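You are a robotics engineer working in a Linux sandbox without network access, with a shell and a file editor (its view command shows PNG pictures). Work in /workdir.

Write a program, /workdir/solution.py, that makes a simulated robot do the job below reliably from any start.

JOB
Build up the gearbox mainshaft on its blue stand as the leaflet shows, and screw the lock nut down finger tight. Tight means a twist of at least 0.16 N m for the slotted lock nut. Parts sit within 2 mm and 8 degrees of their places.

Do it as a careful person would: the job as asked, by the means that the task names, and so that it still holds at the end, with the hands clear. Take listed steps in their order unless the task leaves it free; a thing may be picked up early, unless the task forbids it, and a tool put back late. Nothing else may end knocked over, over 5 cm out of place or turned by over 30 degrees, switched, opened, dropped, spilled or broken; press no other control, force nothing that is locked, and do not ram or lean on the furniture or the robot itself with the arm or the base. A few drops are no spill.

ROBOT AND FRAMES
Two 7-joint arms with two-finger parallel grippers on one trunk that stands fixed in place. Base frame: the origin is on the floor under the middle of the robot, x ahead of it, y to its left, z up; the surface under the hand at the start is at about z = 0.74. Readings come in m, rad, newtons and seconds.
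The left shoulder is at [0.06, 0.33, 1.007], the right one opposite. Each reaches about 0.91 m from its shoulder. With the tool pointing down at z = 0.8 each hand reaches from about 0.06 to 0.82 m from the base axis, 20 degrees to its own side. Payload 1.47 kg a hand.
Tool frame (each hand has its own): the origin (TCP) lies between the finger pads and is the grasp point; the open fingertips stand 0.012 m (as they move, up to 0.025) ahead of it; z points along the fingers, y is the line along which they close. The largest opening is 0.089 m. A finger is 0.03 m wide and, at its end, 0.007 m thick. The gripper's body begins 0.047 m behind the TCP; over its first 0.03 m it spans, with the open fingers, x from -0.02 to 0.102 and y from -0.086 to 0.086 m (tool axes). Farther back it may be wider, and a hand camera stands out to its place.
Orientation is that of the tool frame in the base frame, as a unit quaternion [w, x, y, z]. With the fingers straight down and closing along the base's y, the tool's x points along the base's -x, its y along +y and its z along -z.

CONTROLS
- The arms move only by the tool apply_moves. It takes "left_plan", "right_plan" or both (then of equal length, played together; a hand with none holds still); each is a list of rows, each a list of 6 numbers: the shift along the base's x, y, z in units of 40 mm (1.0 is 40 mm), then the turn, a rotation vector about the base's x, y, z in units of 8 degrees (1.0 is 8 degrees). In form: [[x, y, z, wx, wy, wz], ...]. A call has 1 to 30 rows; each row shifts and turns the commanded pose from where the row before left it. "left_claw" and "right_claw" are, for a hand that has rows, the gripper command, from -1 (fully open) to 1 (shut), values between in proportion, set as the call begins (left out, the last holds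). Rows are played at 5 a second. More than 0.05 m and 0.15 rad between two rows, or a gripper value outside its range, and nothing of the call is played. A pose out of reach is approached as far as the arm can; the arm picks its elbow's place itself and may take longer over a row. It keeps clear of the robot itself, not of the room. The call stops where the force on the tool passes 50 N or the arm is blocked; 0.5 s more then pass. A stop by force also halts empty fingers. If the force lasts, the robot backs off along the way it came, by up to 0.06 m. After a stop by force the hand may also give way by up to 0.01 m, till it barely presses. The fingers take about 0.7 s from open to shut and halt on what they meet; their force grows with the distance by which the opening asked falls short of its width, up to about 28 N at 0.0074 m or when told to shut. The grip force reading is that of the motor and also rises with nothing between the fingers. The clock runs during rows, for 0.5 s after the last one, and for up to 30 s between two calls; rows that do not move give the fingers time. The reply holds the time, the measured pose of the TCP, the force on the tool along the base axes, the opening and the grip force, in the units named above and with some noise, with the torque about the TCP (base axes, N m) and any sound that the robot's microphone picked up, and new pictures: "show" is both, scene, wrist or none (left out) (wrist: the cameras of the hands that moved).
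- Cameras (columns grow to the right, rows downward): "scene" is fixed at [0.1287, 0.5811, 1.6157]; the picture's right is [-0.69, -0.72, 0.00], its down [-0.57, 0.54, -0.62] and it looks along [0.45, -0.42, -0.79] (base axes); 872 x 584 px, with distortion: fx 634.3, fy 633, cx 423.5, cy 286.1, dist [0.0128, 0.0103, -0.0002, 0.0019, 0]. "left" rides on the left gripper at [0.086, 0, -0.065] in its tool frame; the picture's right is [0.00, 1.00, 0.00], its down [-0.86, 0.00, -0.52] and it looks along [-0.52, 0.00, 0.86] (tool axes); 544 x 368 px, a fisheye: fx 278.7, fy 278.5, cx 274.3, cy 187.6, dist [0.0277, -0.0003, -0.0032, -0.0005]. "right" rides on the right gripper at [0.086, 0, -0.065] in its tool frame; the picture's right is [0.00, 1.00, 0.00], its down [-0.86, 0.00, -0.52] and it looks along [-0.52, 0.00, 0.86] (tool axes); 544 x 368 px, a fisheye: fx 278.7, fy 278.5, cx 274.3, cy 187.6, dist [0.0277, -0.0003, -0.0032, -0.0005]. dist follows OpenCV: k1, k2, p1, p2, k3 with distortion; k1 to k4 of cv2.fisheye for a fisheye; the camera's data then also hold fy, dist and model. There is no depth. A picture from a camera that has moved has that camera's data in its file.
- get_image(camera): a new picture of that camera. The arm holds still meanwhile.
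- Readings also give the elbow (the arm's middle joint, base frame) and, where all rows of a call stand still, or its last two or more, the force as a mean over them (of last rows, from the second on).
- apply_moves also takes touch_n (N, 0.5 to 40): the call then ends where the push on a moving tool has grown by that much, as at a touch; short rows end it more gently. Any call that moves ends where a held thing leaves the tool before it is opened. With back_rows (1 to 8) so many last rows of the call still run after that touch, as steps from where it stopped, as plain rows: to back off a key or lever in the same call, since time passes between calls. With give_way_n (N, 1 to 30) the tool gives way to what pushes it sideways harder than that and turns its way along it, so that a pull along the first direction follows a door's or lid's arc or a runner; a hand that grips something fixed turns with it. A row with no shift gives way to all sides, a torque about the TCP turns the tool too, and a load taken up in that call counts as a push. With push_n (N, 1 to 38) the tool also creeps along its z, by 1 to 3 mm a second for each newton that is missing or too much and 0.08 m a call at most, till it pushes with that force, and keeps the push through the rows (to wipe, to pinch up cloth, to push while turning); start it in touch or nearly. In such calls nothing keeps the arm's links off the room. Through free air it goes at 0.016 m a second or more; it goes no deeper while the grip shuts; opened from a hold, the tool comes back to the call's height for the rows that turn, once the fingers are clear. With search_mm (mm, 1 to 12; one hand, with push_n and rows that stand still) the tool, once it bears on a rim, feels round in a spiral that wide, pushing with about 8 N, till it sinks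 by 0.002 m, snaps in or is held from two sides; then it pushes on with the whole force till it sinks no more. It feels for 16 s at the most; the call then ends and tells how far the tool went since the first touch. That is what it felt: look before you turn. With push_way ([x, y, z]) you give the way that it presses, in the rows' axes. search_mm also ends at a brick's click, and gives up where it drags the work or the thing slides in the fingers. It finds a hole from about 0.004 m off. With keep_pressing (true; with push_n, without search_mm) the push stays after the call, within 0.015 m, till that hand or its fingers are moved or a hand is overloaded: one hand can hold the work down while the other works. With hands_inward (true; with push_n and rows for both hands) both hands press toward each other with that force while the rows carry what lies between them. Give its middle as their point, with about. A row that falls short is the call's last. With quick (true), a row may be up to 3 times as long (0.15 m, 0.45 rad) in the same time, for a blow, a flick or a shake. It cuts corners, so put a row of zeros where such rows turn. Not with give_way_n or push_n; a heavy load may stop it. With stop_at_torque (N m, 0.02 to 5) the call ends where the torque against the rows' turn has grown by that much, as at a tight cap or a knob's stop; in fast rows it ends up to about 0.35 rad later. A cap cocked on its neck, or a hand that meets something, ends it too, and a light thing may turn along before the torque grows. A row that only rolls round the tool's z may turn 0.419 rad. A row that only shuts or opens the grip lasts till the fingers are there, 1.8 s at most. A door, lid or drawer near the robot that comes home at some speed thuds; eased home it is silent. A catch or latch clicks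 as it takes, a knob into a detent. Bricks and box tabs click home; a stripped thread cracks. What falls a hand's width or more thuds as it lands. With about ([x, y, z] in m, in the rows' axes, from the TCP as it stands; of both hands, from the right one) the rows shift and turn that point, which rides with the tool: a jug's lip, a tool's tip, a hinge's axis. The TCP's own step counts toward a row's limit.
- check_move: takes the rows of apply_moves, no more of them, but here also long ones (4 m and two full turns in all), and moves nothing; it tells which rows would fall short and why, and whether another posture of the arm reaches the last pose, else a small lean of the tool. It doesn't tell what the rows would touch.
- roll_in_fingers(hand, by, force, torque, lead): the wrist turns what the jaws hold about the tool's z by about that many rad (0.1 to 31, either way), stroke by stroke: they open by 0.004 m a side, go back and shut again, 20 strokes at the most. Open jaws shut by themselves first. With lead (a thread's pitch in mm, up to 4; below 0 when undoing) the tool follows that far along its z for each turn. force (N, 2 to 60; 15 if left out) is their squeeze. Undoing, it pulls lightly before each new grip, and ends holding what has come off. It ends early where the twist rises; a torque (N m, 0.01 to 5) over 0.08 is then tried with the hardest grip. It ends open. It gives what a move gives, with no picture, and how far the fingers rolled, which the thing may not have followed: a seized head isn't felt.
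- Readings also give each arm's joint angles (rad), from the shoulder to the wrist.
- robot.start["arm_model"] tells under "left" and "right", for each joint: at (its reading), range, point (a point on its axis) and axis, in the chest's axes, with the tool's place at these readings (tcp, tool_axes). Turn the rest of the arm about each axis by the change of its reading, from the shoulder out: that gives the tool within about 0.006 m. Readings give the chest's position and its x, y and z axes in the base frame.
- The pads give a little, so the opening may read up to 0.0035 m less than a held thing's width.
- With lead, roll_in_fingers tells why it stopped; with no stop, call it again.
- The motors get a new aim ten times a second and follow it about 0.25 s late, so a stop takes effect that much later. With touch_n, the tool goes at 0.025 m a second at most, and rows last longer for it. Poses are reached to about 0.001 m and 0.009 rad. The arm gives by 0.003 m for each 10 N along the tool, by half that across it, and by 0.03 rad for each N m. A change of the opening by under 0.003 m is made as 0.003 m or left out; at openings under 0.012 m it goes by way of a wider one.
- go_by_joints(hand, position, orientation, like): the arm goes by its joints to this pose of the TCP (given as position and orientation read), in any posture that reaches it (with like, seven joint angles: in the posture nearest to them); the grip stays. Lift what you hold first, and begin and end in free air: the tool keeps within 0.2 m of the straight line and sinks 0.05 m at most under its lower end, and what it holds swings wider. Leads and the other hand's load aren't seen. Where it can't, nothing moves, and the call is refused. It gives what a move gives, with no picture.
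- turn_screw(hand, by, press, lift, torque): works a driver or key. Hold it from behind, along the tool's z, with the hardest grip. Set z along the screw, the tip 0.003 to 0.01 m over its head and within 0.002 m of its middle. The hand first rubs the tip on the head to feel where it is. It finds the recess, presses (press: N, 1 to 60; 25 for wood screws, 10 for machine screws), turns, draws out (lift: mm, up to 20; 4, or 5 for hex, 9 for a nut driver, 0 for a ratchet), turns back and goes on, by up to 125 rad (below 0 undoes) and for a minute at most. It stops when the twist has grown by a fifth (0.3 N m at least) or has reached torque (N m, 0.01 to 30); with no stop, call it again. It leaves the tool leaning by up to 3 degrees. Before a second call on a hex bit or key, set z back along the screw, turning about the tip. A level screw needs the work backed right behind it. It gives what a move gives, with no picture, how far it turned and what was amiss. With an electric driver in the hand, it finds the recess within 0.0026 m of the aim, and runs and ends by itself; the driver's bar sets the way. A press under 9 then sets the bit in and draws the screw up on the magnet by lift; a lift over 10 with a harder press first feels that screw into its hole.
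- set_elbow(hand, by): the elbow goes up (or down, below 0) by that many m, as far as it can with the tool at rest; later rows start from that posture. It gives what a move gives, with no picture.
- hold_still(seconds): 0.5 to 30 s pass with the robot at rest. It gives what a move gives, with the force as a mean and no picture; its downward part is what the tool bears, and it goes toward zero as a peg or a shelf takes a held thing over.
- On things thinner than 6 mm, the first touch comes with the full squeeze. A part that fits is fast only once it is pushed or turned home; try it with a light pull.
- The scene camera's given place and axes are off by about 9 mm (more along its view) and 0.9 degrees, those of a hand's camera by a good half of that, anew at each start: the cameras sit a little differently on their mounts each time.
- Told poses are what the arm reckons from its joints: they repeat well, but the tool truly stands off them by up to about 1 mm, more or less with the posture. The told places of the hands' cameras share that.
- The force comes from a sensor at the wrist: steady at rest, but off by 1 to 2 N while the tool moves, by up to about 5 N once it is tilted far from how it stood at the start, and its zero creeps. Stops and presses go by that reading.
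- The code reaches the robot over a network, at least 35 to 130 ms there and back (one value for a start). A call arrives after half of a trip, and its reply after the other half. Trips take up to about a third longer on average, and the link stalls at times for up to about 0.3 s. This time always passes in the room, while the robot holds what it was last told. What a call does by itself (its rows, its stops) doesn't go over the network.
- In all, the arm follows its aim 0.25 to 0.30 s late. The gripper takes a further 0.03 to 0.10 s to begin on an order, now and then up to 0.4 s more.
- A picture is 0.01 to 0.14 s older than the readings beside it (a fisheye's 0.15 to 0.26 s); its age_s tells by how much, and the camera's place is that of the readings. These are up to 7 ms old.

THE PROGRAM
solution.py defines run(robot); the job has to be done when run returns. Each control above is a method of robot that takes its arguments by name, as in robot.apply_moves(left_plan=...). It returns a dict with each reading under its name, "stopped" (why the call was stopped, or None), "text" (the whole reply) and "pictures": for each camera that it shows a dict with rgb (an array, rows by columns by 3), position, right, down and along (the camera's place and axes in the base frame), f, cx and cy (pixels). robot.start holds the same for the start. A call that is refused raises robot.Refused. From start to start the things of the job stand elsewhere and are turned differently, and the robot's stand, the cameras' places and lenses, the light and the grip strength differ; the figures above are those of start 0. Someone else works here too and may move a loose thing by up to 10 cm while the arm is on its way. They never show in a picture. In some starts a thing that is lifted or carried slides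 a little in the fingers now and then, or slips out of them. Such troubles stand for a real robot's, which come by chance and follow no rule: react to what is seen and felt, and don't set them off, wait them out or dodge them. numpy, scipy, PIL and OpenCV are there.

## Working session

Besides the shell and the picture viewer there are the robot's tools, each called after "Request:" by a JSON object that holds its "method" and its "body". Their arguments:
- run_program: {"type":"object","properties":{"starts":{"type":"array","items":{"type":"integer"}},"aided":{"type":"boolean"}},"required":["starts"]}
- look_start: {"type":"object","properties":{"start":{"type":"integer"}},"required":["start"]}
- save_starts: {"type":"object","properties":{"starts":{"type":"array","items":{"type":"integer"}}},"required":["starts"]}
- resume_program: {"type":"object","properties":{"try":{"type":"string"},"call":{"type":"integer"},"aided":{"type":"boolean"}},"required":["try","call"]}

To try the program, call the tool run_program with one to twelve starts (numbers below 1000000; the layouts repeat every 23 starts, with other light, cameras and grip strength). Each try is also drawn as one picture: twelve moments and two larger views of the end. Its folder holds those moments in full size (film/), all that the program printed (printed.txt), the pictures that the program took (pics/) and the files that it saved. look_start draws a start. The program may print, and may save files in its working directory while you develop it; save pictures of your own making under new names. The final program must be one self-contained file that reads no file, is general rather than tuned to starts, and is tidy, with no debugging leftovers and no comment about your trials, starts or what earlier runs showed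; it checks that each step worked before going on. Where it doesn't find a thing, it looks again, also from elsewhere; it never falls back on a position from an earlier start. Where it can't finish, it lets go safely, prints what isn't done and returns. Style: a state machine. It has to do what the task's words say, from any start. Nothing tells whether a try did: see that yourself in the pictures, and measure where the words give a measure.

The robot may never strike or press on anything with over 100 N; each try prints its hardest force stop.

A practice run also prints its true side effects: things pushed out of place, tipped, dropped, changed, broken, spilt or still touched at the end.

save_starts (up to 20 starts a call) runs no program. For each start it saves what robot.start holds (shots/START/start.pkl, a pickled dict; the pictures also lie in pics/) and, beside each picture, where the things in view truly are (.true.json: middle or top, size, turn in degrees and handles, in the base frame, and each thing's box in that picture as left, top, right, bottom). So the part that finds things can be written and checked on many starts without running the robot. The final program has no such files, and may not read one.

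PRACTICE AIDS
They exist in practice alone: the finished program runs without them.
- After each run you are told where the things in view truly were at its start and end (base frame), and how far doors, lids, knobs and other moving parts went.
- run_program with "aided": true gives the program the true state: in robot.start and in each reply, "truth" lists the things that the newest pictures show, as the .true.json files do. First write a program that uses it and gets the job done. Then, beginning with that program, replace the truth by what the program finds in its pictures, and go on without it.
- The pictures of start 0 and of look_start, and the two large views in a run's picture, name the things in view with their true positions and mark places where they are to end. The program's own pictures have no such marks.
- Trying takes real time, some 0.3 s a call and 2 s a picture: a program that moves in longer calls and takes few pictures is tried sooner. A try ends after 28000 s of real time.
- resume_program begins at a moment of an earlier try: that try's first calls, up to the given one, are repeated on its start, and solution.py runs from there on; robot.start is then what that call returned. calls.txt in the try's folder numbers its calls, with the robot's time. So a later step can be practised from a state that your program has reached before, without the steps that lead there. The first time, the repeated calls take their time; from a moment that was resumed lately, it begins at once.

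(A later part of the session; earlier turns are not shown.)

```bash
cd /workdir; cat src/f_fit.py src/g_chart.py
```

```text
RUN = 4


@dataclass(eq=False)
class Kind:
    """A body of revolution. Sizes are given in mm and kept in m."""
    name: str
    diameter: float
    bore: float
    height: float
    rims: tuple             # radii of the circles on the top face; the first two enclose a plain ring
    colour: tuple           # of that ring, as in View.tones
    skirts: tuple = ()      # radius and depth of lower circles that show on the near side
    teeth: float = 0.0      # how deep they are
    belt: tuple = None      # from and up to which height it has its full diameter
    splines: int = 0

    def __post_init__(self):
        self.reversible = self.belt is None
        self.belt = MM * np.array(self.belt or (0, self.height))
        self.diameter, self.bore, self.height = MM * self.diameter, MM * self.bore, MM * self.height
        self.rims, self.skirts = MM * np.array(self.rims), MM * np.array(self.skirts).reshape(-1, 2)
        self.thin, self.tube = self.height < 8 * MM, self.height > 0.7 * self.diameter
        self.edges, self.tangents, self.lengths = self.outline()
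        toothed = np.hypot(*self.edges[:2]) > self.diameter / 2 - self.teeth * MM
        self.blur = np.float32(MM * (0.8 + 0.35 * self.teeth * toothed))

    def outline(self):
        """Short runs of edge points, for an eye on the side of +x and the top face at z = 0."""
        runs = []
        arcs = [(r, 0.8 * MM, 8, np.pi) for r in self.rims] + [(r, depth, 4, 1.35) for r, depth in self.skirts]
        for radius, depth, count, half in arcs:
            turn = (np.arange(count * RUN) + 0.5) / (count * RUN) * 2 * half - half
            ring = np.stack([np.cos(turn), np.sin(turn), 0 * turn], 1)
            runs += [(points * radius - UP * depth, np.cross(UP, points), 2 * half * radius / count)
                     for points in ring.reshape(count, RUN, 3)]
        for side in (-1, 1) if len(self.skirts) == 1 else ():
            radius, depth = self.skirts[0]
            runs.append((np.linspace([0, side * radius, -0.1 * depth], [0, side * radius, -0.9 * depth], RUN),
                         np.tile(UP, (RUN, 1)), depth))
        edges, tangents, lengths = (np.array(column, np.float32) for column in zip(*runs))
        return edges.reshape(-1, 3).T, tangents.reshape(-1, 3).T, lengths


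BRIGHT, GREY, BLACK = (0.1, 0.48, -0.06), (-0.25, 0.53, -0.07), (-0.7, 0.53, -0.07)
BRONZE, BRASS, RED = (0.0, -0.44, 0.03), (0.2, -0.15, 0.14), (-0.2, -0.28, -0.38)
THRUST_WASHER = Kind("bronze thrust washer", 48, 26, 3, (12.9, 23.8), BRONZE)
LARGE_NEEDLES = Kind("large needle bearing", 32, 25.5, 26, (12.8, 15.8), BRIGHT, [(15.6, 25.5)])
LARGE_GEAR = Kind("large gear", 65, 32, 26, (16, 20.9), BRIGHT, [(26, 6), (31, 9), (31.5, 25)], 4, belt=(0, 17))
SYNCHRO_RING = Kind("brass synchro ring", 52, 43, 6, (20.7, 25.2), BRASS, teeth=2)
HUB = Kind("splined hub", 50, 25, 16, (12, 24), BLACK, [(24.3, 15.5)], 2, splines=6)
SLEEVE = Kind("grooved sleeve", 60, 52, 21, (26.1, 29.7), BRIGHT, [(29.7, 21)], splines=18)
SMALL_NEEDLES = Kind("small needle bearing", 28, 21.5, 24, (10.5, 13.7), RED, [(13.6, 24)])
MEDIUM_GEAR = Kind("medium gear", 59, 28, 24, (13.9, 27.7), GREY, [(28.5, 15)], 4, belt=(8, 24))
SPACER = Kind("black spacer", 34, 22, 15, (11, 16.8), BLACK, [(16.7, 15)])
SMALL_GEAR = Kind("small gear", 47, 21, 18, (9.8, 21.7), GREY, [(22.7, 17)], 4, splines=6)
BALL_BEARING = Kind("ball bearing", 40, 17, 12, (12, 16.8, 8.5, 19.7), BLACK)
STEEL_WASHER = Kind("steel washer", 32, 17, 2.5, (8.2, 15.8), BRIGHT)
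LOCK_NUT = Kind("slotted lock nut", 32, 16, 12, (8.3, 15.6), BLACK, [(15.5, 12)])
SHAFT_TIP = Kind("shaft tip", 13.5, 12, 18, (2, 6.4), BRIGHT, [(7.5, 17)])

# Only the two gears with a cone differ when they are upside down.
UPSIDE_DOWN = {
    LARGE_GEAR: Kind("large gear", 65, 32, 26, (16, 30.7), GREY, [(31.5, 16)], 4, belt=(9, 26)),
    MEDIUM_GEAR: Kind("medium gear", 59, 28, 24, (14, 20.9), BRIGHT, [(26, 6), (28, 9), (28.5, 23)], 4, belt=(0, 16))}

# The leaflet's order, with the height of each seat over the bench.
STEPS = [(THRUST_WASHER, 0.044), (LARGE_NEEDLES, 0.047), (LARGE_GEAR, 0.047), (SYNCHRO_RING, 0.067), (HUB, 0.073),
         (SLEEVE, 0.0706), (SYNCHRO_RING, 0.089), (SMALL_NEEDLES, 0.089), (MEDIUM_GEAR, 0.089), (SPACER, 0.113),
         (SMALL_GEAR, 0.128), (BALL_BEARING, 0.146), (STEEL_WASHER, 0.158), (LOCK_NUT, 0.1605)]


def lowest(kind, middles, axes):
    """Height of the lowest point of a part."""
    upright = abs(axes[..., 2])
    aslant = np.sqrt(np.maximum(1 - upright ** 2, 0))
    rim = (kind.height / 2 - kind.belt[0]) * upright + kind.diameter / 2 * aslant
    return middles[..., 2] - np.maximum(rim, kind.height / 2 * upright + (kind.diameter / 2 - kind.belt[0]) * aslant)


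def resting(kind, middles, axes):
    """Favours poses in which a part rests on the bench, on a board or, if it is thin, on a peg."""
    low = lowest(kind, middles, axes)
    return -((low - np.clip(low, BENCH - MM, PEG_SEAT if kind.thin else BOARD)) / 0.012) ** 2


@dataclass(eq=False)
class Part:
    kind: Kind
    middle: np.ndarray
    axis: np.ndarray
    score: float = 0.0

    @property
    def foot(self):
        return self.middle - self.axis * self.kind.height / 2

    @property
    def tilt(self):
        return angle_between(self.axis, UP)

    @property
    def lying(self):
        return 60 * DEG < self.tilt < 120 * DEG

    @property
    def low(self):
        return lowest(self.kind, self.middle, self.axis)

    @property
    def lies_flat(self):
        """Whether it is too thin and too low for the fingertips to pass below it."""
        return self.kind.thin and self.low < BOARD + 4 * MM

    @property
    def gripped(self):
        """The width between the pads, of a part that is given in tool axes."""
        return self.kind.height if abs(self.axis[1]) > 0.7 else self.kind.diameter

    def repeats(self, other):
        return self.kind.name == other.kind.name and np.linalg.norm((self.middle - other.middle)[:2]) < 0.012

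    def moved(self, p, R):
        return Part(self.kind, p + R @ self.middle, R @ self.axis, self.score)

    def laid_on(self, ground):
        return self.moved(UP * (ground - self.low), np.eye(3))

    def outline(self):
        ring = circle(12) @ tilt_to(self.axis).T * self.kind.diameter / 2
        return np.vstack([self.foot + ring, self.foot, 2 * self.middle - self.foot + ring])

    def prism(self):
        radius = np.hypot(self.kind.diameter, self.kind.height * min(1, 2.5 * np.sin(self.tilt))) / 2
        return Prism(self.middle, 2 * self.middle[2] - self.low, radius)


def apart(a, b, half):
    """How much two tones differ: from 0 to 1, and 0.5 at a distance of `half`."""
    distance = np.sqrt(((a - b) ** 2) @ np.float32([1, 1.7, 3.8, 0]))
    return distance / (distance + np.float32(half))


class Crops:
    """Small undistorted pictures of one place, cut from several views, to fit parts to."""
    SIZE, SPAN = 192, 0.11

    def __init__(self, views, place):
        self.eyes, self.scale = np.array([view.p for view in views]), self.SIZE / self.SPAN
        ticks = (np.arange(self.SIZE) - self.SIZE / 2) / self.scale
        lenses, tiles = [], []
        for view in views:
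            along = unit(place - view.p)
            right = unit(np.cross(view.R[:, 1], along))
            down = np.cross(along, right)
            tiles.append(view.tones(place + ticks[None, :, None] * right + ticks[:, None, None] * down))
            zoom = np.linalg.norm(place - view.p) * self.scale
            lenses.append([zoom * right + self.SIZE / 2 * along, zoom * down + self.SIZE / 2 * along, along])
        self.lenses, self.sharp = np.array(lenses), np.vstack(tiles)
        self.soft = np.vstack([cv2.GaussianBlur(tile, (0, 0), 0.9 * MM * self.scale) for tile in tiles])

    def sample(self, pixels, soft):
        """Mean tones of each run of pixels, which are indexed by pose, view, coordinate and point."""
        poses, views = pixels.shape[:2]
        columns = pixels[:, :, 0].reshape(poses * views, -1)
        rows = np.clip(pixels[:, :, 1], 0, self.SIZE - 1) + self.SIZE * np.arange(views, dtype=np.float32)[:, None]
        tones = cv2.remap(self.soft if soft else self.sharp, columns, rows.reshape(columns.shape), cv2.INTER_LINEAR)
        runs = cv2.resize(tones, (tones.shape[1] // RUN, len(tones)), interpolation=cv2.INTER_AREA)
        return runs.reshape(poses, views, -1, 4)

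    def edges(self, kind, middles, axes, soft=False):
        """Tones outside and inside each run of edge points, whether the run shows, and the tones of the face."""
        to_eye = self.eyes - middles[:, None]
        up = axes[:, None] * np.sign((to_eye * axes[:, None]).sum(-1, keepdims=True))
        aside = unit(np.cross(up, to_eye))
        frame = (self.lenses @ np.stack([np.cross(aside, up), aside, up], -1)).astype(np.float32)
        origin = (self.lenses @ (up * kind.height / 2 - to_eye)[..., None]).astype(np.float32)
        points, tangents = frame @ kind.edges + origin, frame @ kind.tangents
        pixels = points[:, :, :2] / points[:, :, 2:]
        tangents = tangents[:, :, :2] - pixels * tangents[:, :, 2:]
        normals = np.stack([-tangents[:, :, 1], tangents[:, :, 0]], 2)
        normals *= (kind.blur + np.float32(0.6 * MM * soft)) * np.float32(self.scale) / np.sqrt(
            normals[:, :, :1] ** 2 + normals[:, :, 1:] ** 2 + np.float32(1e-6))
        outer, inner = self.sample(pixels + normals, soft), self.sample(pixels - normals, soft)
        face = self.sample((pixels[..., :8 * RUN] + pixels[..., 8 * RUN:16 * RUN]) / 2, soft)
        weight = (face[..., 3:] > 0.95) + np.float32(1e-4)
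        face = (face * weight).sum(2, keepdims=True) / weight.sum(2, keepdims=True)
        return outer, inner, np.minimum(outer[..., 3], inner[..., 3]) > 0.95, face

    def match(self, kind, middles, axes, soft):
        """How well the outline of this kind lies on edges in the pictures, at each pose."""
        outer, inner, shown, face = self.edges(kind, middles, axes, soft)
        evidence = apart(outer, inner, 0.4) - np.float32(0.25)
        plain = apart(outer[:, :, :16], face, 0.4) - apart(inner[:, :, :16], face, 0.4)
        evidence[..., :16] += plain * np.repeat(np.float32([-0.6, 0.6]), 8)
        strange = (((face[:, :, 0, :3] - kind.colour) / [0.5, 0.14, 0.06]) ** 2).sum(-1)
        return ((evidence * shown) @ kind.lengths / kind.lengths.sum() - 0.25 * strange / (strange + 8)).mean(1)

    def ribs(self, part):
        """How plainly the wall of a part shows stripes along its axis, as the rollers of a needle bearing do."""
        aside = unit(np.cross(part.axis, self.eyes - part.middle))[:, None, None]
        turn, along = np.meshgrid(np.linspace(-0.85, 0.85, 28), np.linspace(-0.34, 0.34, 4 * RUN), indexing="ij")
        wall = np.cos(turn)[..., None] * np.cross(aside, part.axis) + np.sin(turn)[..., None] * aside
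        points = part.middle + wall * part.kind.diameter / 2 + along[..., None] * part.kind.height * part.axis
        pixels = self.lenses @ (points.reshape(len(aside), -1, 3) - self.eyes[:, None]).transpose(0, 2, 1)
        shade = self.sample(np.float32(pixels[None, :, :2] / pixels[None, :, 2:]), False)[..., 0].reshape(-1, 28, 4)
        stripes = shade[:, 4:] + shade[:, :-4] - 2 * shade[:, 2:-2]
        even, uneven = stripes.mean(2).std(1), stripes.std(2).mean(1)
        return np.mean(even / (even + uneven + 0.1))

    def judge(self, part):
        """How surely the part is of its kind: whole rims, a plain face of the right colour, walls below it."""
        kind, count = part.kind, 8 * len(part.kind.rims)
        outer, inner, shown, face = (tones[0] for tones in self.edges(kind, part.middle[None], part.axis[None]))
        contrast = np.where(shown, apart(outer, inner, 0.15), 0.4)
        rims = np.sort(contrast[:, :count].reshape(len(shown), -1, 8))[..., :3].mean()
        walls = contrast[:, count:].mean() - 0.6 if len(kind.skirts) else 0
        rough = np.where(shown[:, :16], apart(np.hstack([outer[:, :8], inner[:, 8:16]]), face, 0.15), 0.5).mean()
        strange = (((np.median(face[:, 0, :3], 0) - kind.colour) / [0.4, 0.12, 0.05]) ** 2).sum()
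        rollers = 1.3 * (self.ribs(part) - 0.3) if part.lying and kind.tube else 0
        return rims - 1.5 * max(0.3 - rims, 0) - rough + 0.6 * walls - 0.16 * np.log1p(strange) + rollers

    def fit(self, part, shift, tilt, prior=None, rounds=9):
        """The best pose near that of the part, about as far off as `shift` and `tilt`."""
        across = tilt_to(part.axis)[:, :2].T

        def poses(trials):
            axes = unit(part.axis + trials[..., 3:] @ across)
            return part.middle + trials[..., :3] + (part.axis - axes) * part.kind.height / 2, axes

        def score(trials, soft):
            return self.match(part.kind, *poses(trials), soft) + (prior(part.kind, *poses(trials)) if prior else 0)

        value, best = maximise(score, [*np.broadcast_to(shift, 3), tilt, tilt], rounds)
        return Part(part.kind, *poses(best), value)

    def best_pose(self, kind, place, fallen):
        """The best fit for a part of this kind that stands, leans or, if it is a tube or has fallen, lies here."""
        guesses = [(BENCH + 0.005 + kind.height / 2, UP, 0.004, 0.17)]
        if kind.thin:
            guesses += [(PEG_SEAT + kind.height / 2, UP, (0.007, 0.007, 0.001), 0.01)]
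        elif kind.tube or fallen:
            guesses += [(BENCH + 0.003 + kind.diameter / 2, axis, 0.004, 0.2) for axis in circle(8)[:4]]
        return max((self.fit(Part(kind, np.array([*place[:2], z]), axis), shift, tilt, resting)
                    for z, axis, shift, tilt in guesses), key=lambda part: part.score)

    def search(self, kind, place, fallen):
        """The best fit near the place. The edge of its cone tells which way up a gear is."""
        found = self.best_pose(kind, place, fallen)
        if kind.reversible:
            return found
        coned, flat = sorted((found, self.best_pose(UPSIDE_DOWN[kind], place, fallen)), key=lambda p: p.kind.rims[1])
        best = max(coned, flat, key=lambda part: part.score)
        outer, inner, shown, _ = self.edges(coned.kind, best.middle[None], best.axis[None])
        return coned if np.median(np.where(shown, apart(outer, inner, 0.15), 0.3)[..., 8:16]) > 0.3 else flat


def centred(view, part, reach):
    """The part, shifted in its own plane to where the edges of its top face are the most concentric."""
    kind, cell = part.kind, 0.25 * MM
    across, half = tilt_to(part.axis)[:, :2].T, int((kind.diameter / 2 + 4 * reach) / cell)
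    cells = np.moveaxis(np.indices((2 * half + 1, 2 * half + 1)), 0, -1) - half
    face = view.tones(part.middle + part.axis * kind.height / 2 + cell * cells @ across)
    dx, dy = np.gradient(cv2.GaussianBlur(face[..., :3] * np.float32([1, 1.3, 2]), (0, 0), 1.2), axis=(0, 1))
    slopes = np.dstack([(dx * dx).sum(2), 2 * (dx * dy).sum(2), (dy * dy).sum(2), face[..., 3]])
    c, s = np.float32(circle(96)[:, :2]).T
    radii = np.arange(kind.bore / 2 - MM, kind.diameter / 2 + 1.2 * MM, cell)[:, None]

    def score(trials, _):
        x, y = (np.float32(half + (trials[:, k, None, None] + radii * way) / cell).reshape(-1, len(way))
                for k, way in enumerate((c, s)))
        xx, xy, yy, shown = np.moveaxis(cv2.remap(slopes, y, x, cv2.INTER_LINEAR), -1, 0)
        edge = np.sqrt(np.maximum(xx * c * c + xy * c * s + yy * s * s, 0))
        rings = (edge / (edge + 0.05) * shown).sum(1) / (shown.sum(1) + 8)
        return (rings.reshape(len(trials), -1) ** 3).mean(1)

    return part.moved(maximise(score, [reach, reach], 7, 60)[1] @ across, np.eye(3))
# Where the pegs for the thin parts stand on the right-hand board, from its middle.
PEGS = np.array([(0.108, 0.045, 0), (0.108, -0.045, 0), (0.025, -0.045, 0), (-0.110, -0.045, 0)])


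def mosaic(views, height):
    """The median tones of all views on a level plane, and how many views show each cell."""
    points = np.dstack([GRID, np.full(GRID.shape[:2], height)])
    layers = np.full((len(views), *points.shape), np.inf, np.float16)
    for layer, view in zip(layers, views):
        tones = view.tones(points)
        shown = (tones[..., 3] > 0) & (np.linalg.norm(points - view.p, axis=-1) < 0.56)
        layer[shown] = tones[shown, :3]
    count = np.isfinite(layers[..., 0]).sum(0)
    layers.sort(0)
    middle = sum(np.take_along_axis(layers, (np.maximum(count - k, 0) // 2)[None, ..., None], 0)[0] for k in (0, 1))
    return np.where(count[..., None] > 0, middle.astype(np.float32) / 2, 0), count


def find_rectangle(chart, half, top, allowed):
    """The prism of about this size along whose outline the chart steps up the most."""
    along = np.linspace(-0.9, 0.9, 16)
    outline = np.vstack([np.stack([along * 0 + side, along][::order], 1) for side in (-1, 1) for order in (-1, 1)])
    normals = np.trunc(outline)

    def step(x, y, yaw, a, b, reach):
        ends = (outline * np.stack([a, b], 1)[:, None] + reach * np.array([-normals, normals])[:, None]) @ [1, 1j]
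        ends = ends * np.exp(1j * yaw)[:, None] + (x + 1j * y)[:, None]
        inner, outer = look_up(chart, np.stack([ends.real, ends.imag], -1))
        return (inner - outer).mean(1)

    places = GRID[::5, ::5][(allowed & (ndimage.uniform_filter(chart, int(min(half) / CELL)) > 0.6))[::5, ::5]]
    if not len(places):
        raise Trouble("the stand or a board is not in sight")
    trials = np.array([(x, y, yaw, *half) for x, y in places for yaw in np.arange(-90, 90, 10) * DEG])
    start = trials[np.argmax(np.hstack([step(*some.T, 0.014) for some in np.array_split(trials, 18)]))]
    change = maximise(lambda trials, soft: step(*(start + trials).T, 0.006 if soft else 0.002),
                      [0.005, 0.005, 0.06, 0.003, 0.003], 12)[1]
    x, y, yaw, a, b = start + change
    return Prism((x, y), top, half=(a, b), yaw=yaw)


def round_things(odd):
    """Places where something round stands out in a chart, and how clearly it does."""
    x, y = np.mgrid[-22:23, -22:23] * CELL
    radius, sector = np.hypot(x, y), np.arctan2(y, x) // (np.pi / 3) % 6
    response = 0
    for inner, outer in (0.006, 0.016), (0.011, 0.024), (0.019, 0.028), (0.016, 0.031):
        body, around = (radius > inner) & (radius < outer), (radius > outer + 0.004) & (radius < outer + 0.011)
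        sectors = np.sort([cv2.filter2D(odd, -1, body * (sector == k) / body.sum() * 6) for k in range(6)], 0)
        inside = 0.5 * sectors.mean(0) + 0.5 * sectors[:2].mean(0)
        response = np.maximum(response, inside - 0.6 * cv2.filter2D(odd, -1, around / around.sum()))
    peaks = (response == ndimage.maximum_filter(response, 15)) & (response > 0.15)
    return sorted(zip(GRID[peaks], response[peaks]), key=lambda site: -site[1])[:60]


@dataclass
class History:
    """What the work so far tells about the bench."""
    bare_pegs: list = field(default_factory=list)
    mistakes: list = field(default_factory=list)    # parts that were not found where a survey had put them
    handled: Kind = None                            # the last kind that was in the fingers, and so may have fallen


class Bench:
    """What stands on the bench: the stand's plate, the boards, tall things, the parts and other small things."""

    def __init__(self, views, kinds, history):
        tones, count = mosaic(views, BOARD)
        x, y = GRID[..., 0], GRID[..., 1]
        blue = ndimage.grey_closing(np.clip(tones[..., 1] / 0.25 - 2.4, 0, 1), 11)
        self.plate = find_rectangle(blue, (0.045, 0.052), BENCH + 0.013, (count > 1) & (x < 0.8))
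        stand, pale = self.plate.beside(GRID), np.clip(tones[..., 1] / 0.3 - 0.3, 0, 1)
        self.boards = [find_rectangle(pale, (0.15, 0.098), BOARD, (stand < 0.3) & (x < 0.75) & (side > 0.1))
                       for side in (y - self.plate.middle[1], self.plate.middle[1] - y)]
        boards = np.minimum(*(board.beside(GRID) for board in self.boards))

        foreign = (pale > 0.5) & (boards > 0.006) & (stand > 0.006) | (count == 0) & ((y > 0.5) | (x > 0.7))
        foreign = ndimage.binary_opening(foreign, np.ones((5, 5)))
        labels, number = ndimage.label(foreign)
        large = ndimage.sum(foreign, labels, np.arange(number + 1)) * CELL ** 2 > 0.007
        tall = ndimage.binary_opening(large[labels], np.ones((9, 9)))
        self.tall = np.float32(CELL * (ndimage.distance_transform_edt(~tall) - ndimage.distance_transform_edt(tall)))

        white, odd = np.median(tones[boards < -0.01], 0), 0
        for layer in tones, mosaic(views, BENCH + 0.023)[0]:
            share = np.where(abs(boards) < 0.012, np.clip(layer[..., 1] / white[1], 0, 1), boards < 0)[..., None]
            distance = np.linalg.norm((layer - share * white) * ([0.8, 2.5, 5] + share * [1, 0, 0]), axis=-1)
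            odd = odd + np.clip(distance - 0.18, 0, 0.6)
        clear = (self.tall > np.where(y > 0.6, 0.03, 0.008)) & (stand > 0.002) & (x > 0.23) & (x < 0.92)
        self.pegs = (PEGS @ rot(UP * self.boards[1].yaw).T)[:, :2] + self.boards[1].middle
        sites = [site for site in round_things(np.float32(odd * clear)) if not self.on_peg(site[0])]
        sites += [(peg, 0.5) for peg in self.pegs]
        self.parts = self.identify(views, sites, kinds, history)
        self.clutter = [Prism(site, BENCH + 0.024, 0.013) for site, _ in sites
                        if all(part.prism().beside(site) > 0.008 for part in self.parts)]

    def on_peg(self, place):
        return np.linalg.norm(self.pegs - place[:2], axis=1).min() < 0.012

    def identify(self, views, sites, kinds, history):
        """Shares out the sites among the parts, so that all together fit best."""
        fits = []
        for site, clearness in sites:
            place = np.array([*site, BENCH + 0.02])
            near = nearest(views, place)
            if len(near) < 2:
                continue
            crops = Crops(near[:5], place)
            for kind in dict.fromkeys(kinds):
                part = crops.search(kind, site, kind is history.handled)
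                crooked = 0 if part.lying else min(part.tilt, 0.5)
                part.score = crops.judge(part) + 0.3 * min(clearness, 0.7) - 0.3 * crooked
                if self.on_peg(part.middle):
                    bare = any(peg.beside(part.middle) < 0 for peg in history.bare_pegs)
                    part.score += 0.25 if kind.thin and not bare else -0.25
                part.score -= 0.25 * (part.kind is not kind and kind is not history.handled)
                part.score -= 0.18 * sum(part.repeats(wrong) for wrong in history.mistakes)
                fits.append((kind, part))
        groups = []
        for kind, part in sorted(fits, key=lambda fit: -fit[1].score):
            group = next((g for g in groups if np.linalg.norm((g[None].middle - part.middle)[:2]) < 0.026), None)
            if group is None:
                groups.append(group := {None: part})
            group.setdefault(kind, part)
        scores = np.array([[group[kind].score if kind in group else -9 for group in groups] for kind in kinds])
        return [groups[j][kinds[i]] for i, j in zip(*linear_sum_assignment(-scores)) if scores[i, j] > -9]

    def ground(self, part):
        """The height of the ground under the part, and by how much a part that rests on it alone may seem to lean."""
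        board, plate = min(board.beside(part.middle) for board in self.boards), self.plate.beside(part.middle)
        slack, edge = (25 if part.kind.thin else 10) * DEG, min(board, plate) - part.prism().radius
        if board < -3 * MM:
            return PEG_SEAT if self.on_peg(part.middle) else BOARD, slack
        return BENCH, slack if edge > MM else 4.5 * DEG if edge > -4 * MM else 0.0
```

```bash
cd /workdir; cat src/h_grasp.py; sed -n 1,270p src/i_job.py
```

```text
HOVER = 0.055
LEANS = {50 * DEG: 0.0, 58 * DEG: 0.1, 68 * DEG: 0.5, 35 * DEG: 0.5, 18 * DEG: 0.9, 0.0: 0.8}


def lowest_edge(width):
    """The point of the tool midway between the lowest corners of its leaning pads."""
    return np.array([-0.015, 0, fingertip(width)])


def pad_point(lean, width, shallow=0.0):
    """The point of the tool, level with the lowest edge of its leaning pads, that goes on a part's axis."""
    ahead = np.clip(3 * MM * (1 / np.tan(lean + 1e-3) - np.tan(lean)), -1.5 * MM, 15 * MM) + shallow
    return lowest_edge(width) + ahead * np.array([np.cos(lean), 0, np.sin(lean)])


def room_for_shaft(point, up):
    """How far the shaft may reach past a point of the tool before it meets the palm or the camera."""
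    along = (GRIPPER_BODY - point) @ up
    in_way = np.linalg.norm(GRIPPER_BODY - point - along[:, None] * up, axis=1) < 0.0115
    return along[in_way].min(initial=1.0) - 3 * MM


def upright(held, heading, foot):
    """The pose of the tool that stands the held part upright with its foot at this place."""
    R = aim(heading, 0) @ tilt_to(-held.axis).T
    return foot - R @ held.foot, R


def can_stand(held):
    return angle_between(held.axis, -UP) < max(LEANS) + 5 * DEG


def put_down(held, heading, place):
    """The pose of the tool that stands the held part on this place, on its rim if the hand would be too low."""
    if can_stand(held):
        return upright(held, heading, place)
    axis = aim(heading, 0) @ held.axis
    R = tilt_to(axis * [1, 1, 0]) @ tilt_to(axis).T @ aim(heading, 0)
    return place + UP * held.kind.diameter / 2 - R @ held.middle, R


@dataclass
class Grasp:
    p: np.ndarray
    R: np.ndarray
    opening: float
    held: Part      # the part as it will sit in the fingers
    cost: float

    @property
    def away(self):
        """The way up along the pads."""
        return unit(UP - self.R[:, 1] * self.R[2, 1])


def holds(part):
    """Ways to hold a part: tool axes that will do, the part as it then sits in the fingers, and a cost."""
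    kind, lying = part.kind, part.lying
    if part.lies_flat:
        ways = [(lean, 0.6 * MM, LEANS[lean]) for lean in (50 * DEG, 58 * DEG, 0.0)]
    elif kind.thin:
        ways = [(lean, -3 * MM, cost) for lean, cost in LEANS.items()]
    else:
        ways = [(lean, kind.belt[0] + rise, cost + 100 * rise) for lean, cost in LEANS.items()
                for rise in (3 * MM, 6 * MM, 10 * MM) if kind.belt[0] + rise < kind.belt[1] - 4.5 * MM]
    bearing = np.arctan2(part.axis[1], part.axis[0])
    turns = np.array([rot(UP * (bearing + turn)) for turn in np.arange(36) * 10 * DEG])
    for axis, (lean, rise, cost) in product([part.axis, -part.axis][:1 + (lying and kind.reversible)], ways):
        up = aim(0, lean).T @ UP
        middle = pad_point(lean, kind.diameter, 2.5 * MM * lying) + up * (kind.height / 2 - rise)
        yield tilt_to(axis) @ turns @ aim(0, lean), Part(kind, middle, up), cost
    for R in turns[::9] @ aim(0, 0) if lying else ():
        yield R[None], Part(kind, UP * (fingertip(kind.diameter) - 5 * MM), R.T @ part.axis), 2.0


def handiest(hand, options, room):
    """The cheapest of these grasps that the arm can reach, or None."""
    options.sort(key=lambda grasp: grasp.cost)
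    best = None
    for first in range(0, len(options), 120):
        some = options[first:first + 120]
        if best and best.cost < some[0].cost:
            break
        p, R = np.array([grasp.p for grasp in some]), np.array([grasp.R for grasp in some])
        q, strain = hand.arm.postures(p, R)
        above, reached = hand.arm.solve(p + HOVER * np.array([grasp.away for grasp in some]), R, q, 14)
        gap = np.minimum(hand.arm_gaps(q, room), hand.arm_gaps(above, room))
        extra = strain + 0.1 * abs(q - hand.q).max(1) + 20 * np.maximum(0.025 - gap, 0)
        for i in np.flatnonzero(reached & np.isfinite(strain) & (gap > 0.004)):
            some[i].cost += extra[i]
            best = some[i] if best is None or some[i].cost < best.cost else best
    return best


def plan_grasp(hand, part, room, suits):
    """The best grasp that the hand can reach, or None. Holds that suit the next step come first."""
    options, margin = [], (0.25 if part.lies_flat else 1.5) * MM
    for (R, held, cost), (slack, extra) in product(holds(part), ((16 * MM, 0), (8 * MM, 0.5))):
        p, opening = part.middle - R @ held.middle, min(held.gripped + slack, WIDEST)
        points = placed(np.vstack([gripper_points(opening), *finger_points(held.gripped)]), p, R)
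        free = np.flatnonzero((points[..., 2].min(1) > BENCH + margin) & (TRUNK.beside(points).min(1) > 0.03))
        free = free[room.clearance(points[free], 0.004).min(1) > margin]
        tight = 1 - room.clearance(points[free] + 0.004 * UP, 0.012).min(1) / 0.012
        cost += extra + (0 if suits(held) else 5)
        options += [Grasp(p[i], R[i], opening, held, cost + 2 * squeeze ** 2) for i, squeeze in zip(free, tight)]
    return handiest(hand, options, room)


def plan_drag(hand, part, room):
    """A pose of the shut fingertips in the part's bore or on its face, and a level shift to where there is room."""
    shifts, top = 0.05 * circle(12), np.array([*part.middle[:2], part.prism().top])
    freedom = room.clearance(np.array([*top[:2], BENCH]) + np.linspace(0.4, 1, 3)[:, None, None] * shifts).sum(0)
    R = np.array([aim(heading * DEG, lean * DEG) for heading, lean in product(range(0, 360, 15), (35, 50, 62))])
    offsets = [0.0] if part.lying else [0.0, (part.kind.bore + part.kind.diameter) / 4]
    for shift in shifts[np.argsort(-freedom)[:4]]:
        options = []
        for cost, offset in enumerate(offsets):
            p = top + offset * unit(shift) - R @ lowest_edge(0)
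            points = placed(gripper_points(0), p + 4 * MM * UP, R) + np.linspace(0, shift, 3)[:, None, None]
            free = (room.clearance(points, 0.004) > 2 * MM) & (TRUNK.beside(points) > 0.03)
            options += [Grasp(p[i], R[i], 0.0, None, 2.0 * cost) for i in np.flatnonzero(free.all((0, 2)))]
        if best := handiest(hand, options, room):
            return best, shift
    raise Trouble("neither hand can reach it")
# Camera x and y, heading and lean of the hand for each picture of the survey.
SURVEY = [(0.56, 0.3, 120, 20), (0.48, 0.5, 90, 20), (0.66, 0.5, 90, 20), (0.66, 0.24, 40, 45), (0.78, 0.3, 0, 10),
          (0.48, 0.3, 0, 10), (0.4, 0.14, -90, 25), (0.62, 0.12, -80, 45), (0.72, 0.04, 0, 20), (0.74, -0.1, -45, 30),
          (0.64, -0.2, -90, 30), (0.48, -0.2, -90, 10), (0.48, 0.0, -150, 30)]
SHAFT_HEIGHT = 0.1765
NUT_PITCH = 1.5
NUT_TORQUE = 0.25
PROBE_LEAN = 64 * DEG
PROBE_OPENING = 0.0205
TWIST, STROKE = 64 * DEG, 13 * DEG
# How far these parts go onto the tip before they are let go, to be pressed or screwed home.
STARTED_AT = {BALL_BEARING: 0.013, LOCK_NUT: 0.007}
ATTEMPTS = 10


class Job:
    """The state machine. Each state is a method that returns the next state, or None at the end."""

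    def __init__(self, robot):
        self.left, self.right = Hand(robot, "left"), Hand(robot, "right")
        self.hand = self.left
        self.bench = self.tip = self.heading = self.part = self.grasp = self.survey_views = self.views = None
        self.feel_error = None      # by how much a felt height reads too high
        self.step = self.attempts = self.surveys = 0
        self.threaded = False       # the present part is, or may be, on the shaft
        self.tight = False          # the nut has stopped the wrist
        self.history = History()

    def run(self):
        state = self.survey
        while state:
            try:
                state = state()
            except Trouble as trouble:
                print(f"{self.kind.name}: {trouble}")
                self.attempts += 1
                state = self.recover
            if state and self.attempts > ATTEMPTS:
                state = self.give_up

    @property
    def kind(self):
        return STEPS[min(self.step, len(STEPS) - 1)][0]

    @property
    def seat(self):
        return BENCH + STEPS[self.step][1]

    @property
    def at_shaft(self):
        return self.tip is not None and np.linalg.norm((self.hand.p - self.tip)[:2]) < 0.035

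    def on_axis(self, height):
        return np.array([*self.tip[:2], height])

    def room(self, without=None, stack=True):
        if self.bench is None:
            return UNEXPLORED
        middle = self.bench.plate.middle if self.tip is None else self.tip
        prisms = [self.bench.plate, Prism(middle, BENCH + 0.042, 0.03), *self.bench.boards, *self.bench.clutter]
        prisms += [peg for peg in self.history.bare_pegs if without is None or peg.beside(without.middle) > 0]
        prisms += [part.prism() for part in self.bench.parts if part is not without]
        if stack:
            prisms += [Prism(middle, BENCH + SHAFT_HEIGHT + 0.007, 0.015)]
            prisms += [Prism(middle, BENCH + seat + kind.height, kind.diameter / 2)
                       for kind, seat in STEPS[:self.step + self.threaded]]
        return Room(prisms, self.bench.tall, middle[1])

    def rest(self, hand):
        hand.travel(*RESTS[hand.side], self.room())

    # Looking

    def survey(self):
        """Photographs the bench, calibrates the camera and finds all that is still to be fitted."""
        self.rest(self.right)
        self.left.grip(WIDEST)
        shift = 0.03 * min(self.surveys, 1) * level(2.4 * self.surveys)
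        self.surveys += 1
        views, room = [], self.room()
        for x, y, heading, lean in SURVEY:
            R = aim(heading * DEG, lean * DEG)
            places = np.array([x, y, 1.08]) - R @ LENS + np.array([shift, 0 * shift])
            q, strain = self.left.arm.postures(places, np.array([R, R]))
            usable = np.isfinite(strain) & (self.left.gaps(q, room) > 0)
            if usable.any():
                self.left.travel(places[usable.argmax()], R, room)
                views.append(self.left.look())
        if self.left.mount is None:
            self.left.mount = calibrate(views)
            for view in views:
                view.remount(self.left.mount)
        self.bench = Bench(views, [kind for kind, _ in STEPS[self.step:]], self.history)
        self.survey_views = views
        return self.gauge_shaft if self.feel_error is None else self.locate

    def gauge_shaft(self):
        """Measures the tip as the camera will see it while threading, and feels the height of the collar."""
        self.tip = np.array([*self.bench.plate.middle, BENCH + SHAFT_HEIGHT])
        self.heading = self.choose_heading()
        R = aim(self.heading, 50 * DEG)
        offset = 0.012 * UP - R @ pad_point(50 * DEG, 0.04)
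        self.left.travel(self.tip + offset + 0.02 * UP, R, self.room())
        for _ in range(4):
            self.left.settle(self.tip + offset, R)
            tip = Part(SHAFT_TIP, self.tip - UP * SHAFT_TIP.height / 2, UP)
            self.tip[:2] = centred(self.left.look(), tip, 2.5 * MM).middle[:2]
            if np.linalg.norm((self.tip - tip.middle)[:2]) < 0.4 * MM:
                break
        error = self.feel_top(0.030, self.tip[2] + 0.004, self.seat - 0.006) - self.seat
        if abs(error) > 4 * MM:
            raise Trouble("the shaft's collar is not where it was expected")
        self.feel_error = error
        self.withdraw()
        return self.locate

    def choose_heading(self):
        """A heading at the shaft from which the hand reaches every seat and can twist a part by one spline."""
        room = self.room(stack=False)
        for heading in np.array([-100, -90, -80, -110, 10, 0, 20]) * DEG:
            poses = [(aim(heading + twist, lean), height) for twist, height in ((0, 0.2), (0, 0.05), (TWIST, 0.08))
                     for lean in (50 * DEG, 68 * DEG)]
            p = np.array([self.on_axis(BENCH + height) - R @ pad_point(50 * DEG, 0.04) for R, height in poses])
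            q, strain = self.left.arm.postures(p, np.array([R for R, _ in poses]))
            if np.isfinite(strain).all() and self.left.arm_gaps(q, room).min() > 0.005:
                return heading
        raise Trouble("the hand cannot work at the shaft")

    def close_looks(self, part):
        """Two pictures of a part from different sides, past the shaft and the tall things."""
        ways = np.vstack([UP * np.cos(slant) + circle(12) * np.sin(slant) for slant in (0.52, 0.75)])
        place, steep, views = part.middle, ways[:, 2] > 0.8, []
        open_sight = self.room(part).clearance(place + np.linspace(0.04, 0.2, 17)[:, None, None] * ways).min(0) > 0.012
        self.left.grip(WIDEST)
        for _ in range(2):
            fresh = open_sight & (angle_between(ways, views[0].p - place) > 0.7 if views else True)
            for distance, usable in (0.19, steep), (0.26, steep), (0.24, ~steep), (0.33, True):
                view = self.left.view_from(place, ways[fresh & usable], distance, self.room())
                if view:
                    views.append(view)
                    break
        return views

    def doubt(self, part, reason, grave=False):
        """Asks for a new survey, unless the doubt is slight and the last survey found the part again in spite of it."""
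        if grave or not any(part.repeats(wrong) for wrong in self.history.mistakes):
            self.history.mistakes.append(part)
            raise Trouble(reason)

    def measure(self, part, views):
        """Fits the part to the views and lays it level where it stands on level ground."""
        crops = Crops(views, part.middle)
        found = crops.search(self.kind, part.middle, self.kind is self.history.handled)
        if found.kind is part.kind:
            found = max(found, crops.fit(part, 0.001, 0.05, resting), key=lambda fit: fit.score)
        ground, slack = self.bench.ground(found)
        axis = unit(found.axis * [1, 1, 0]) if found.lying else UP
        if angle_between(found.axis, axis) < slack:
            flat = Part(found.kind, found.middle + (found.axis - axis) * part.kind.height / 2 * (not found.lying), axis)
            flat = crops.fit(flat.laid_on(ground), (0.002, 0.002, 0.001), 1e-4)
            if abs(flat.low - ground) < 4 * MM or part.kind.thin:
                found = flat.laid_on(ground)
        if crops.judge(found) < -0.33:
            self.doubt(part, "it is not where it was seen", grave=found.score < 0.09)
        self.bench.parts[self.bench.parts.index(part)] = self.part = found

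    def locate(self):
        """Looks closely at the next part."""
        parts = [part for part in self.bench.parts if part.kind.name == self.kind.name]
        if not parts:
            raise Trouble("it is not in sight")
        part = min(parts, key=lambda part: np.linalg.norm(part.middle - self.tip))
        self.views = (self.close_looks(part) + nearest(self.survey_views, part.middle))[:2]
        self.measure(part, self.views)
        return self.pick

    # Handling

    def suits(self, held):
        """Whether a part that is held like this can be turned over, or lowered before the shaft meets the hand."""
        if held.kind is not self.kind:
            return angle_between(held.axis, -UP) > 45 * DEG
        return can_stand(held) and self.deepest(held) < self.seat + (0.018 if self.step < 3 else 0)

    def deepest(self, held):
        return self.tip[2] - room_for_shaft(held.foot, held.axis)

    def pick(self):
        """Takes the part; the right hand takes what the left cannot reach."""
        grasp = plan_grasp(self.left, self.part, self.room(self.part), self.suits)
        if grasp:
            self.hover(grasp)
            view = self.left.look()
            self.measure(self.part, self.views + [view])
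            latest = Crops([view], self.part.middle)
            again = latest.fit(self.part, (0.003, 0.003, 0.001), 1e-4)
            if np.linalg.norm((again.middle - self.part.middle)[:2]) > 3 * MM or latest.judge(again) < -0.45:
                self.doubt(self.part, "it has moved")
            grasp = plan_grasp(self.left, self.part, self.room(self.part), self.suits)
        if not grasp:
            grasp = plan_grasp(self.right, self.part, self.room(self.part), can_stand)
            if not grasp:
                return self.drag
            self.rest(self.left)
            self.hand = self.right
        self.take(grasp)
        if self.hand is self.right or not self.suits(grasp.held):
            return self.set_aside
        return self.thread if self.hand.held.kind is self.kind else self.turn_over

    def drag(self):
        """Draws a part that cannot be gripped where it lies into the open, with the shut fingertips."""
        hand, part = self.left, self.part
        touch, shift = plan_drag(hand, part, self.room(part))
        self.hover(touch)
        hand.settle(touch.p + 0.015 * UP, touch.R)
        hand.slide(touch.p - UP * (part.prism().top - part.low + 2 * MM), touch.R, step=0.004, touch=4)
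        hand.play([[*shift / 25 / 0.04, 0, 0, 0]] * 25, push_n=4, push_way=[0, 0, -1], touch_n=15)
        hand.slide(hand.p + HOVER * UP)
        self.history.handled = self.kind
        self.attempts += 1
        return self.survey

    def take(self, grasp):
        hand, self.grasp = self.hand, grasp
        self.hover(grasp)
        hand.settle(grasp.p + 0.03 * grasp.away, grasp.R)
        hand.slide(grasp.p - 2 * MM * UP * self.part.lies_flat, grasp.R, step=0.005, touch=5)
        if np.linalg.norm(hand.p - grasp.p) > 3.5 * MM:
            raise Trouble("the fingers met something on their way down")
        if self.bench.on_peg(self.part.middle):
            self.history.bare_pegs.append(Prism(self.part.middle, BENCH + 0.024, self.kind.bore / 2 + 0.004))
        self.history.handled = self.kind
        self.close_on(hand, Part(self.part.kind, self.part.middle, grasp.R @ grasp.held.axis))
        self.bench.parts.remove(self.part)
        hand.slide(hand.p + HOVER * grasp.away, step=0.008)

    def hover(self, grasp):
        self.hand.grip(grasp.opening)
        self.hand.travel(grasp.p + HOVER * grasp.away, grasp.R, self.room())

    def close_on(self, hand, part):
        """Shuts the fingers on the part, which centres it between them."""
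        hand.grip(0)
        held = part.moved(-hand.R.T @ hand.p, hand.R.T)
        if not -(1.8 + 0.4 * part.kind.teeth) * MM < hand.width - held.gripped < MM:
            self.history.mistakes.append(part)
            raise Trouble("the fingers did not close on it")
        square = [1, 0, 1] if held.gripped == part.kind.diameter else [0, 1, 0]
        hand.held = Part(part.kind, held.middle * [1, 0, 1], unit(held.axis * square))

    def free_place(self, hand):
        """A pose that puts the held part on a free piece of the bench, or else back where it was taken."""
        room = self.room()
        places = box_points((0.34, 0.54), self.tip[1] + np.array([-0.3, 0.3]), (BENCH, BENCH), 0.02)
        cost = np.linalg.norm(places - [0.44, self.tip[1], BENCH], axis=1) - 6 * room.clearance(places, 0.08)
        places = places[np.argsort(cost)[:40]]
        for place in places:
            p, R = map(np.array, zip(*(put_down(hand.held, heading, place) for heading in np.arange(24) * 15 * DEG)))
            q, strain = hand.arm.postures(p, R)
            points = placed(hand.outline(hand.width + 0.016), p + 2 * MM * UP, R)
            free = (room.clearance(points).min(1) > MM) & (TRUNK.beside(points).min(1) > 0.03)
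            cost = np.where(free & (hand.arm_gaps(q, room) > 0.01), strain + 0.2 * abs(q - hand.q).max(1), np.inf)
            if not can_stand(hand.held):
                cost = (cost + np.roll(cost, 12)) / 2       # it may have to be taken again from the other side
            if cost.min() < 2:
                return p[cost.argmin()], R[cost.argmin()]
        return self.grasp.p, self.grasp.R

    def set_down(self):
```

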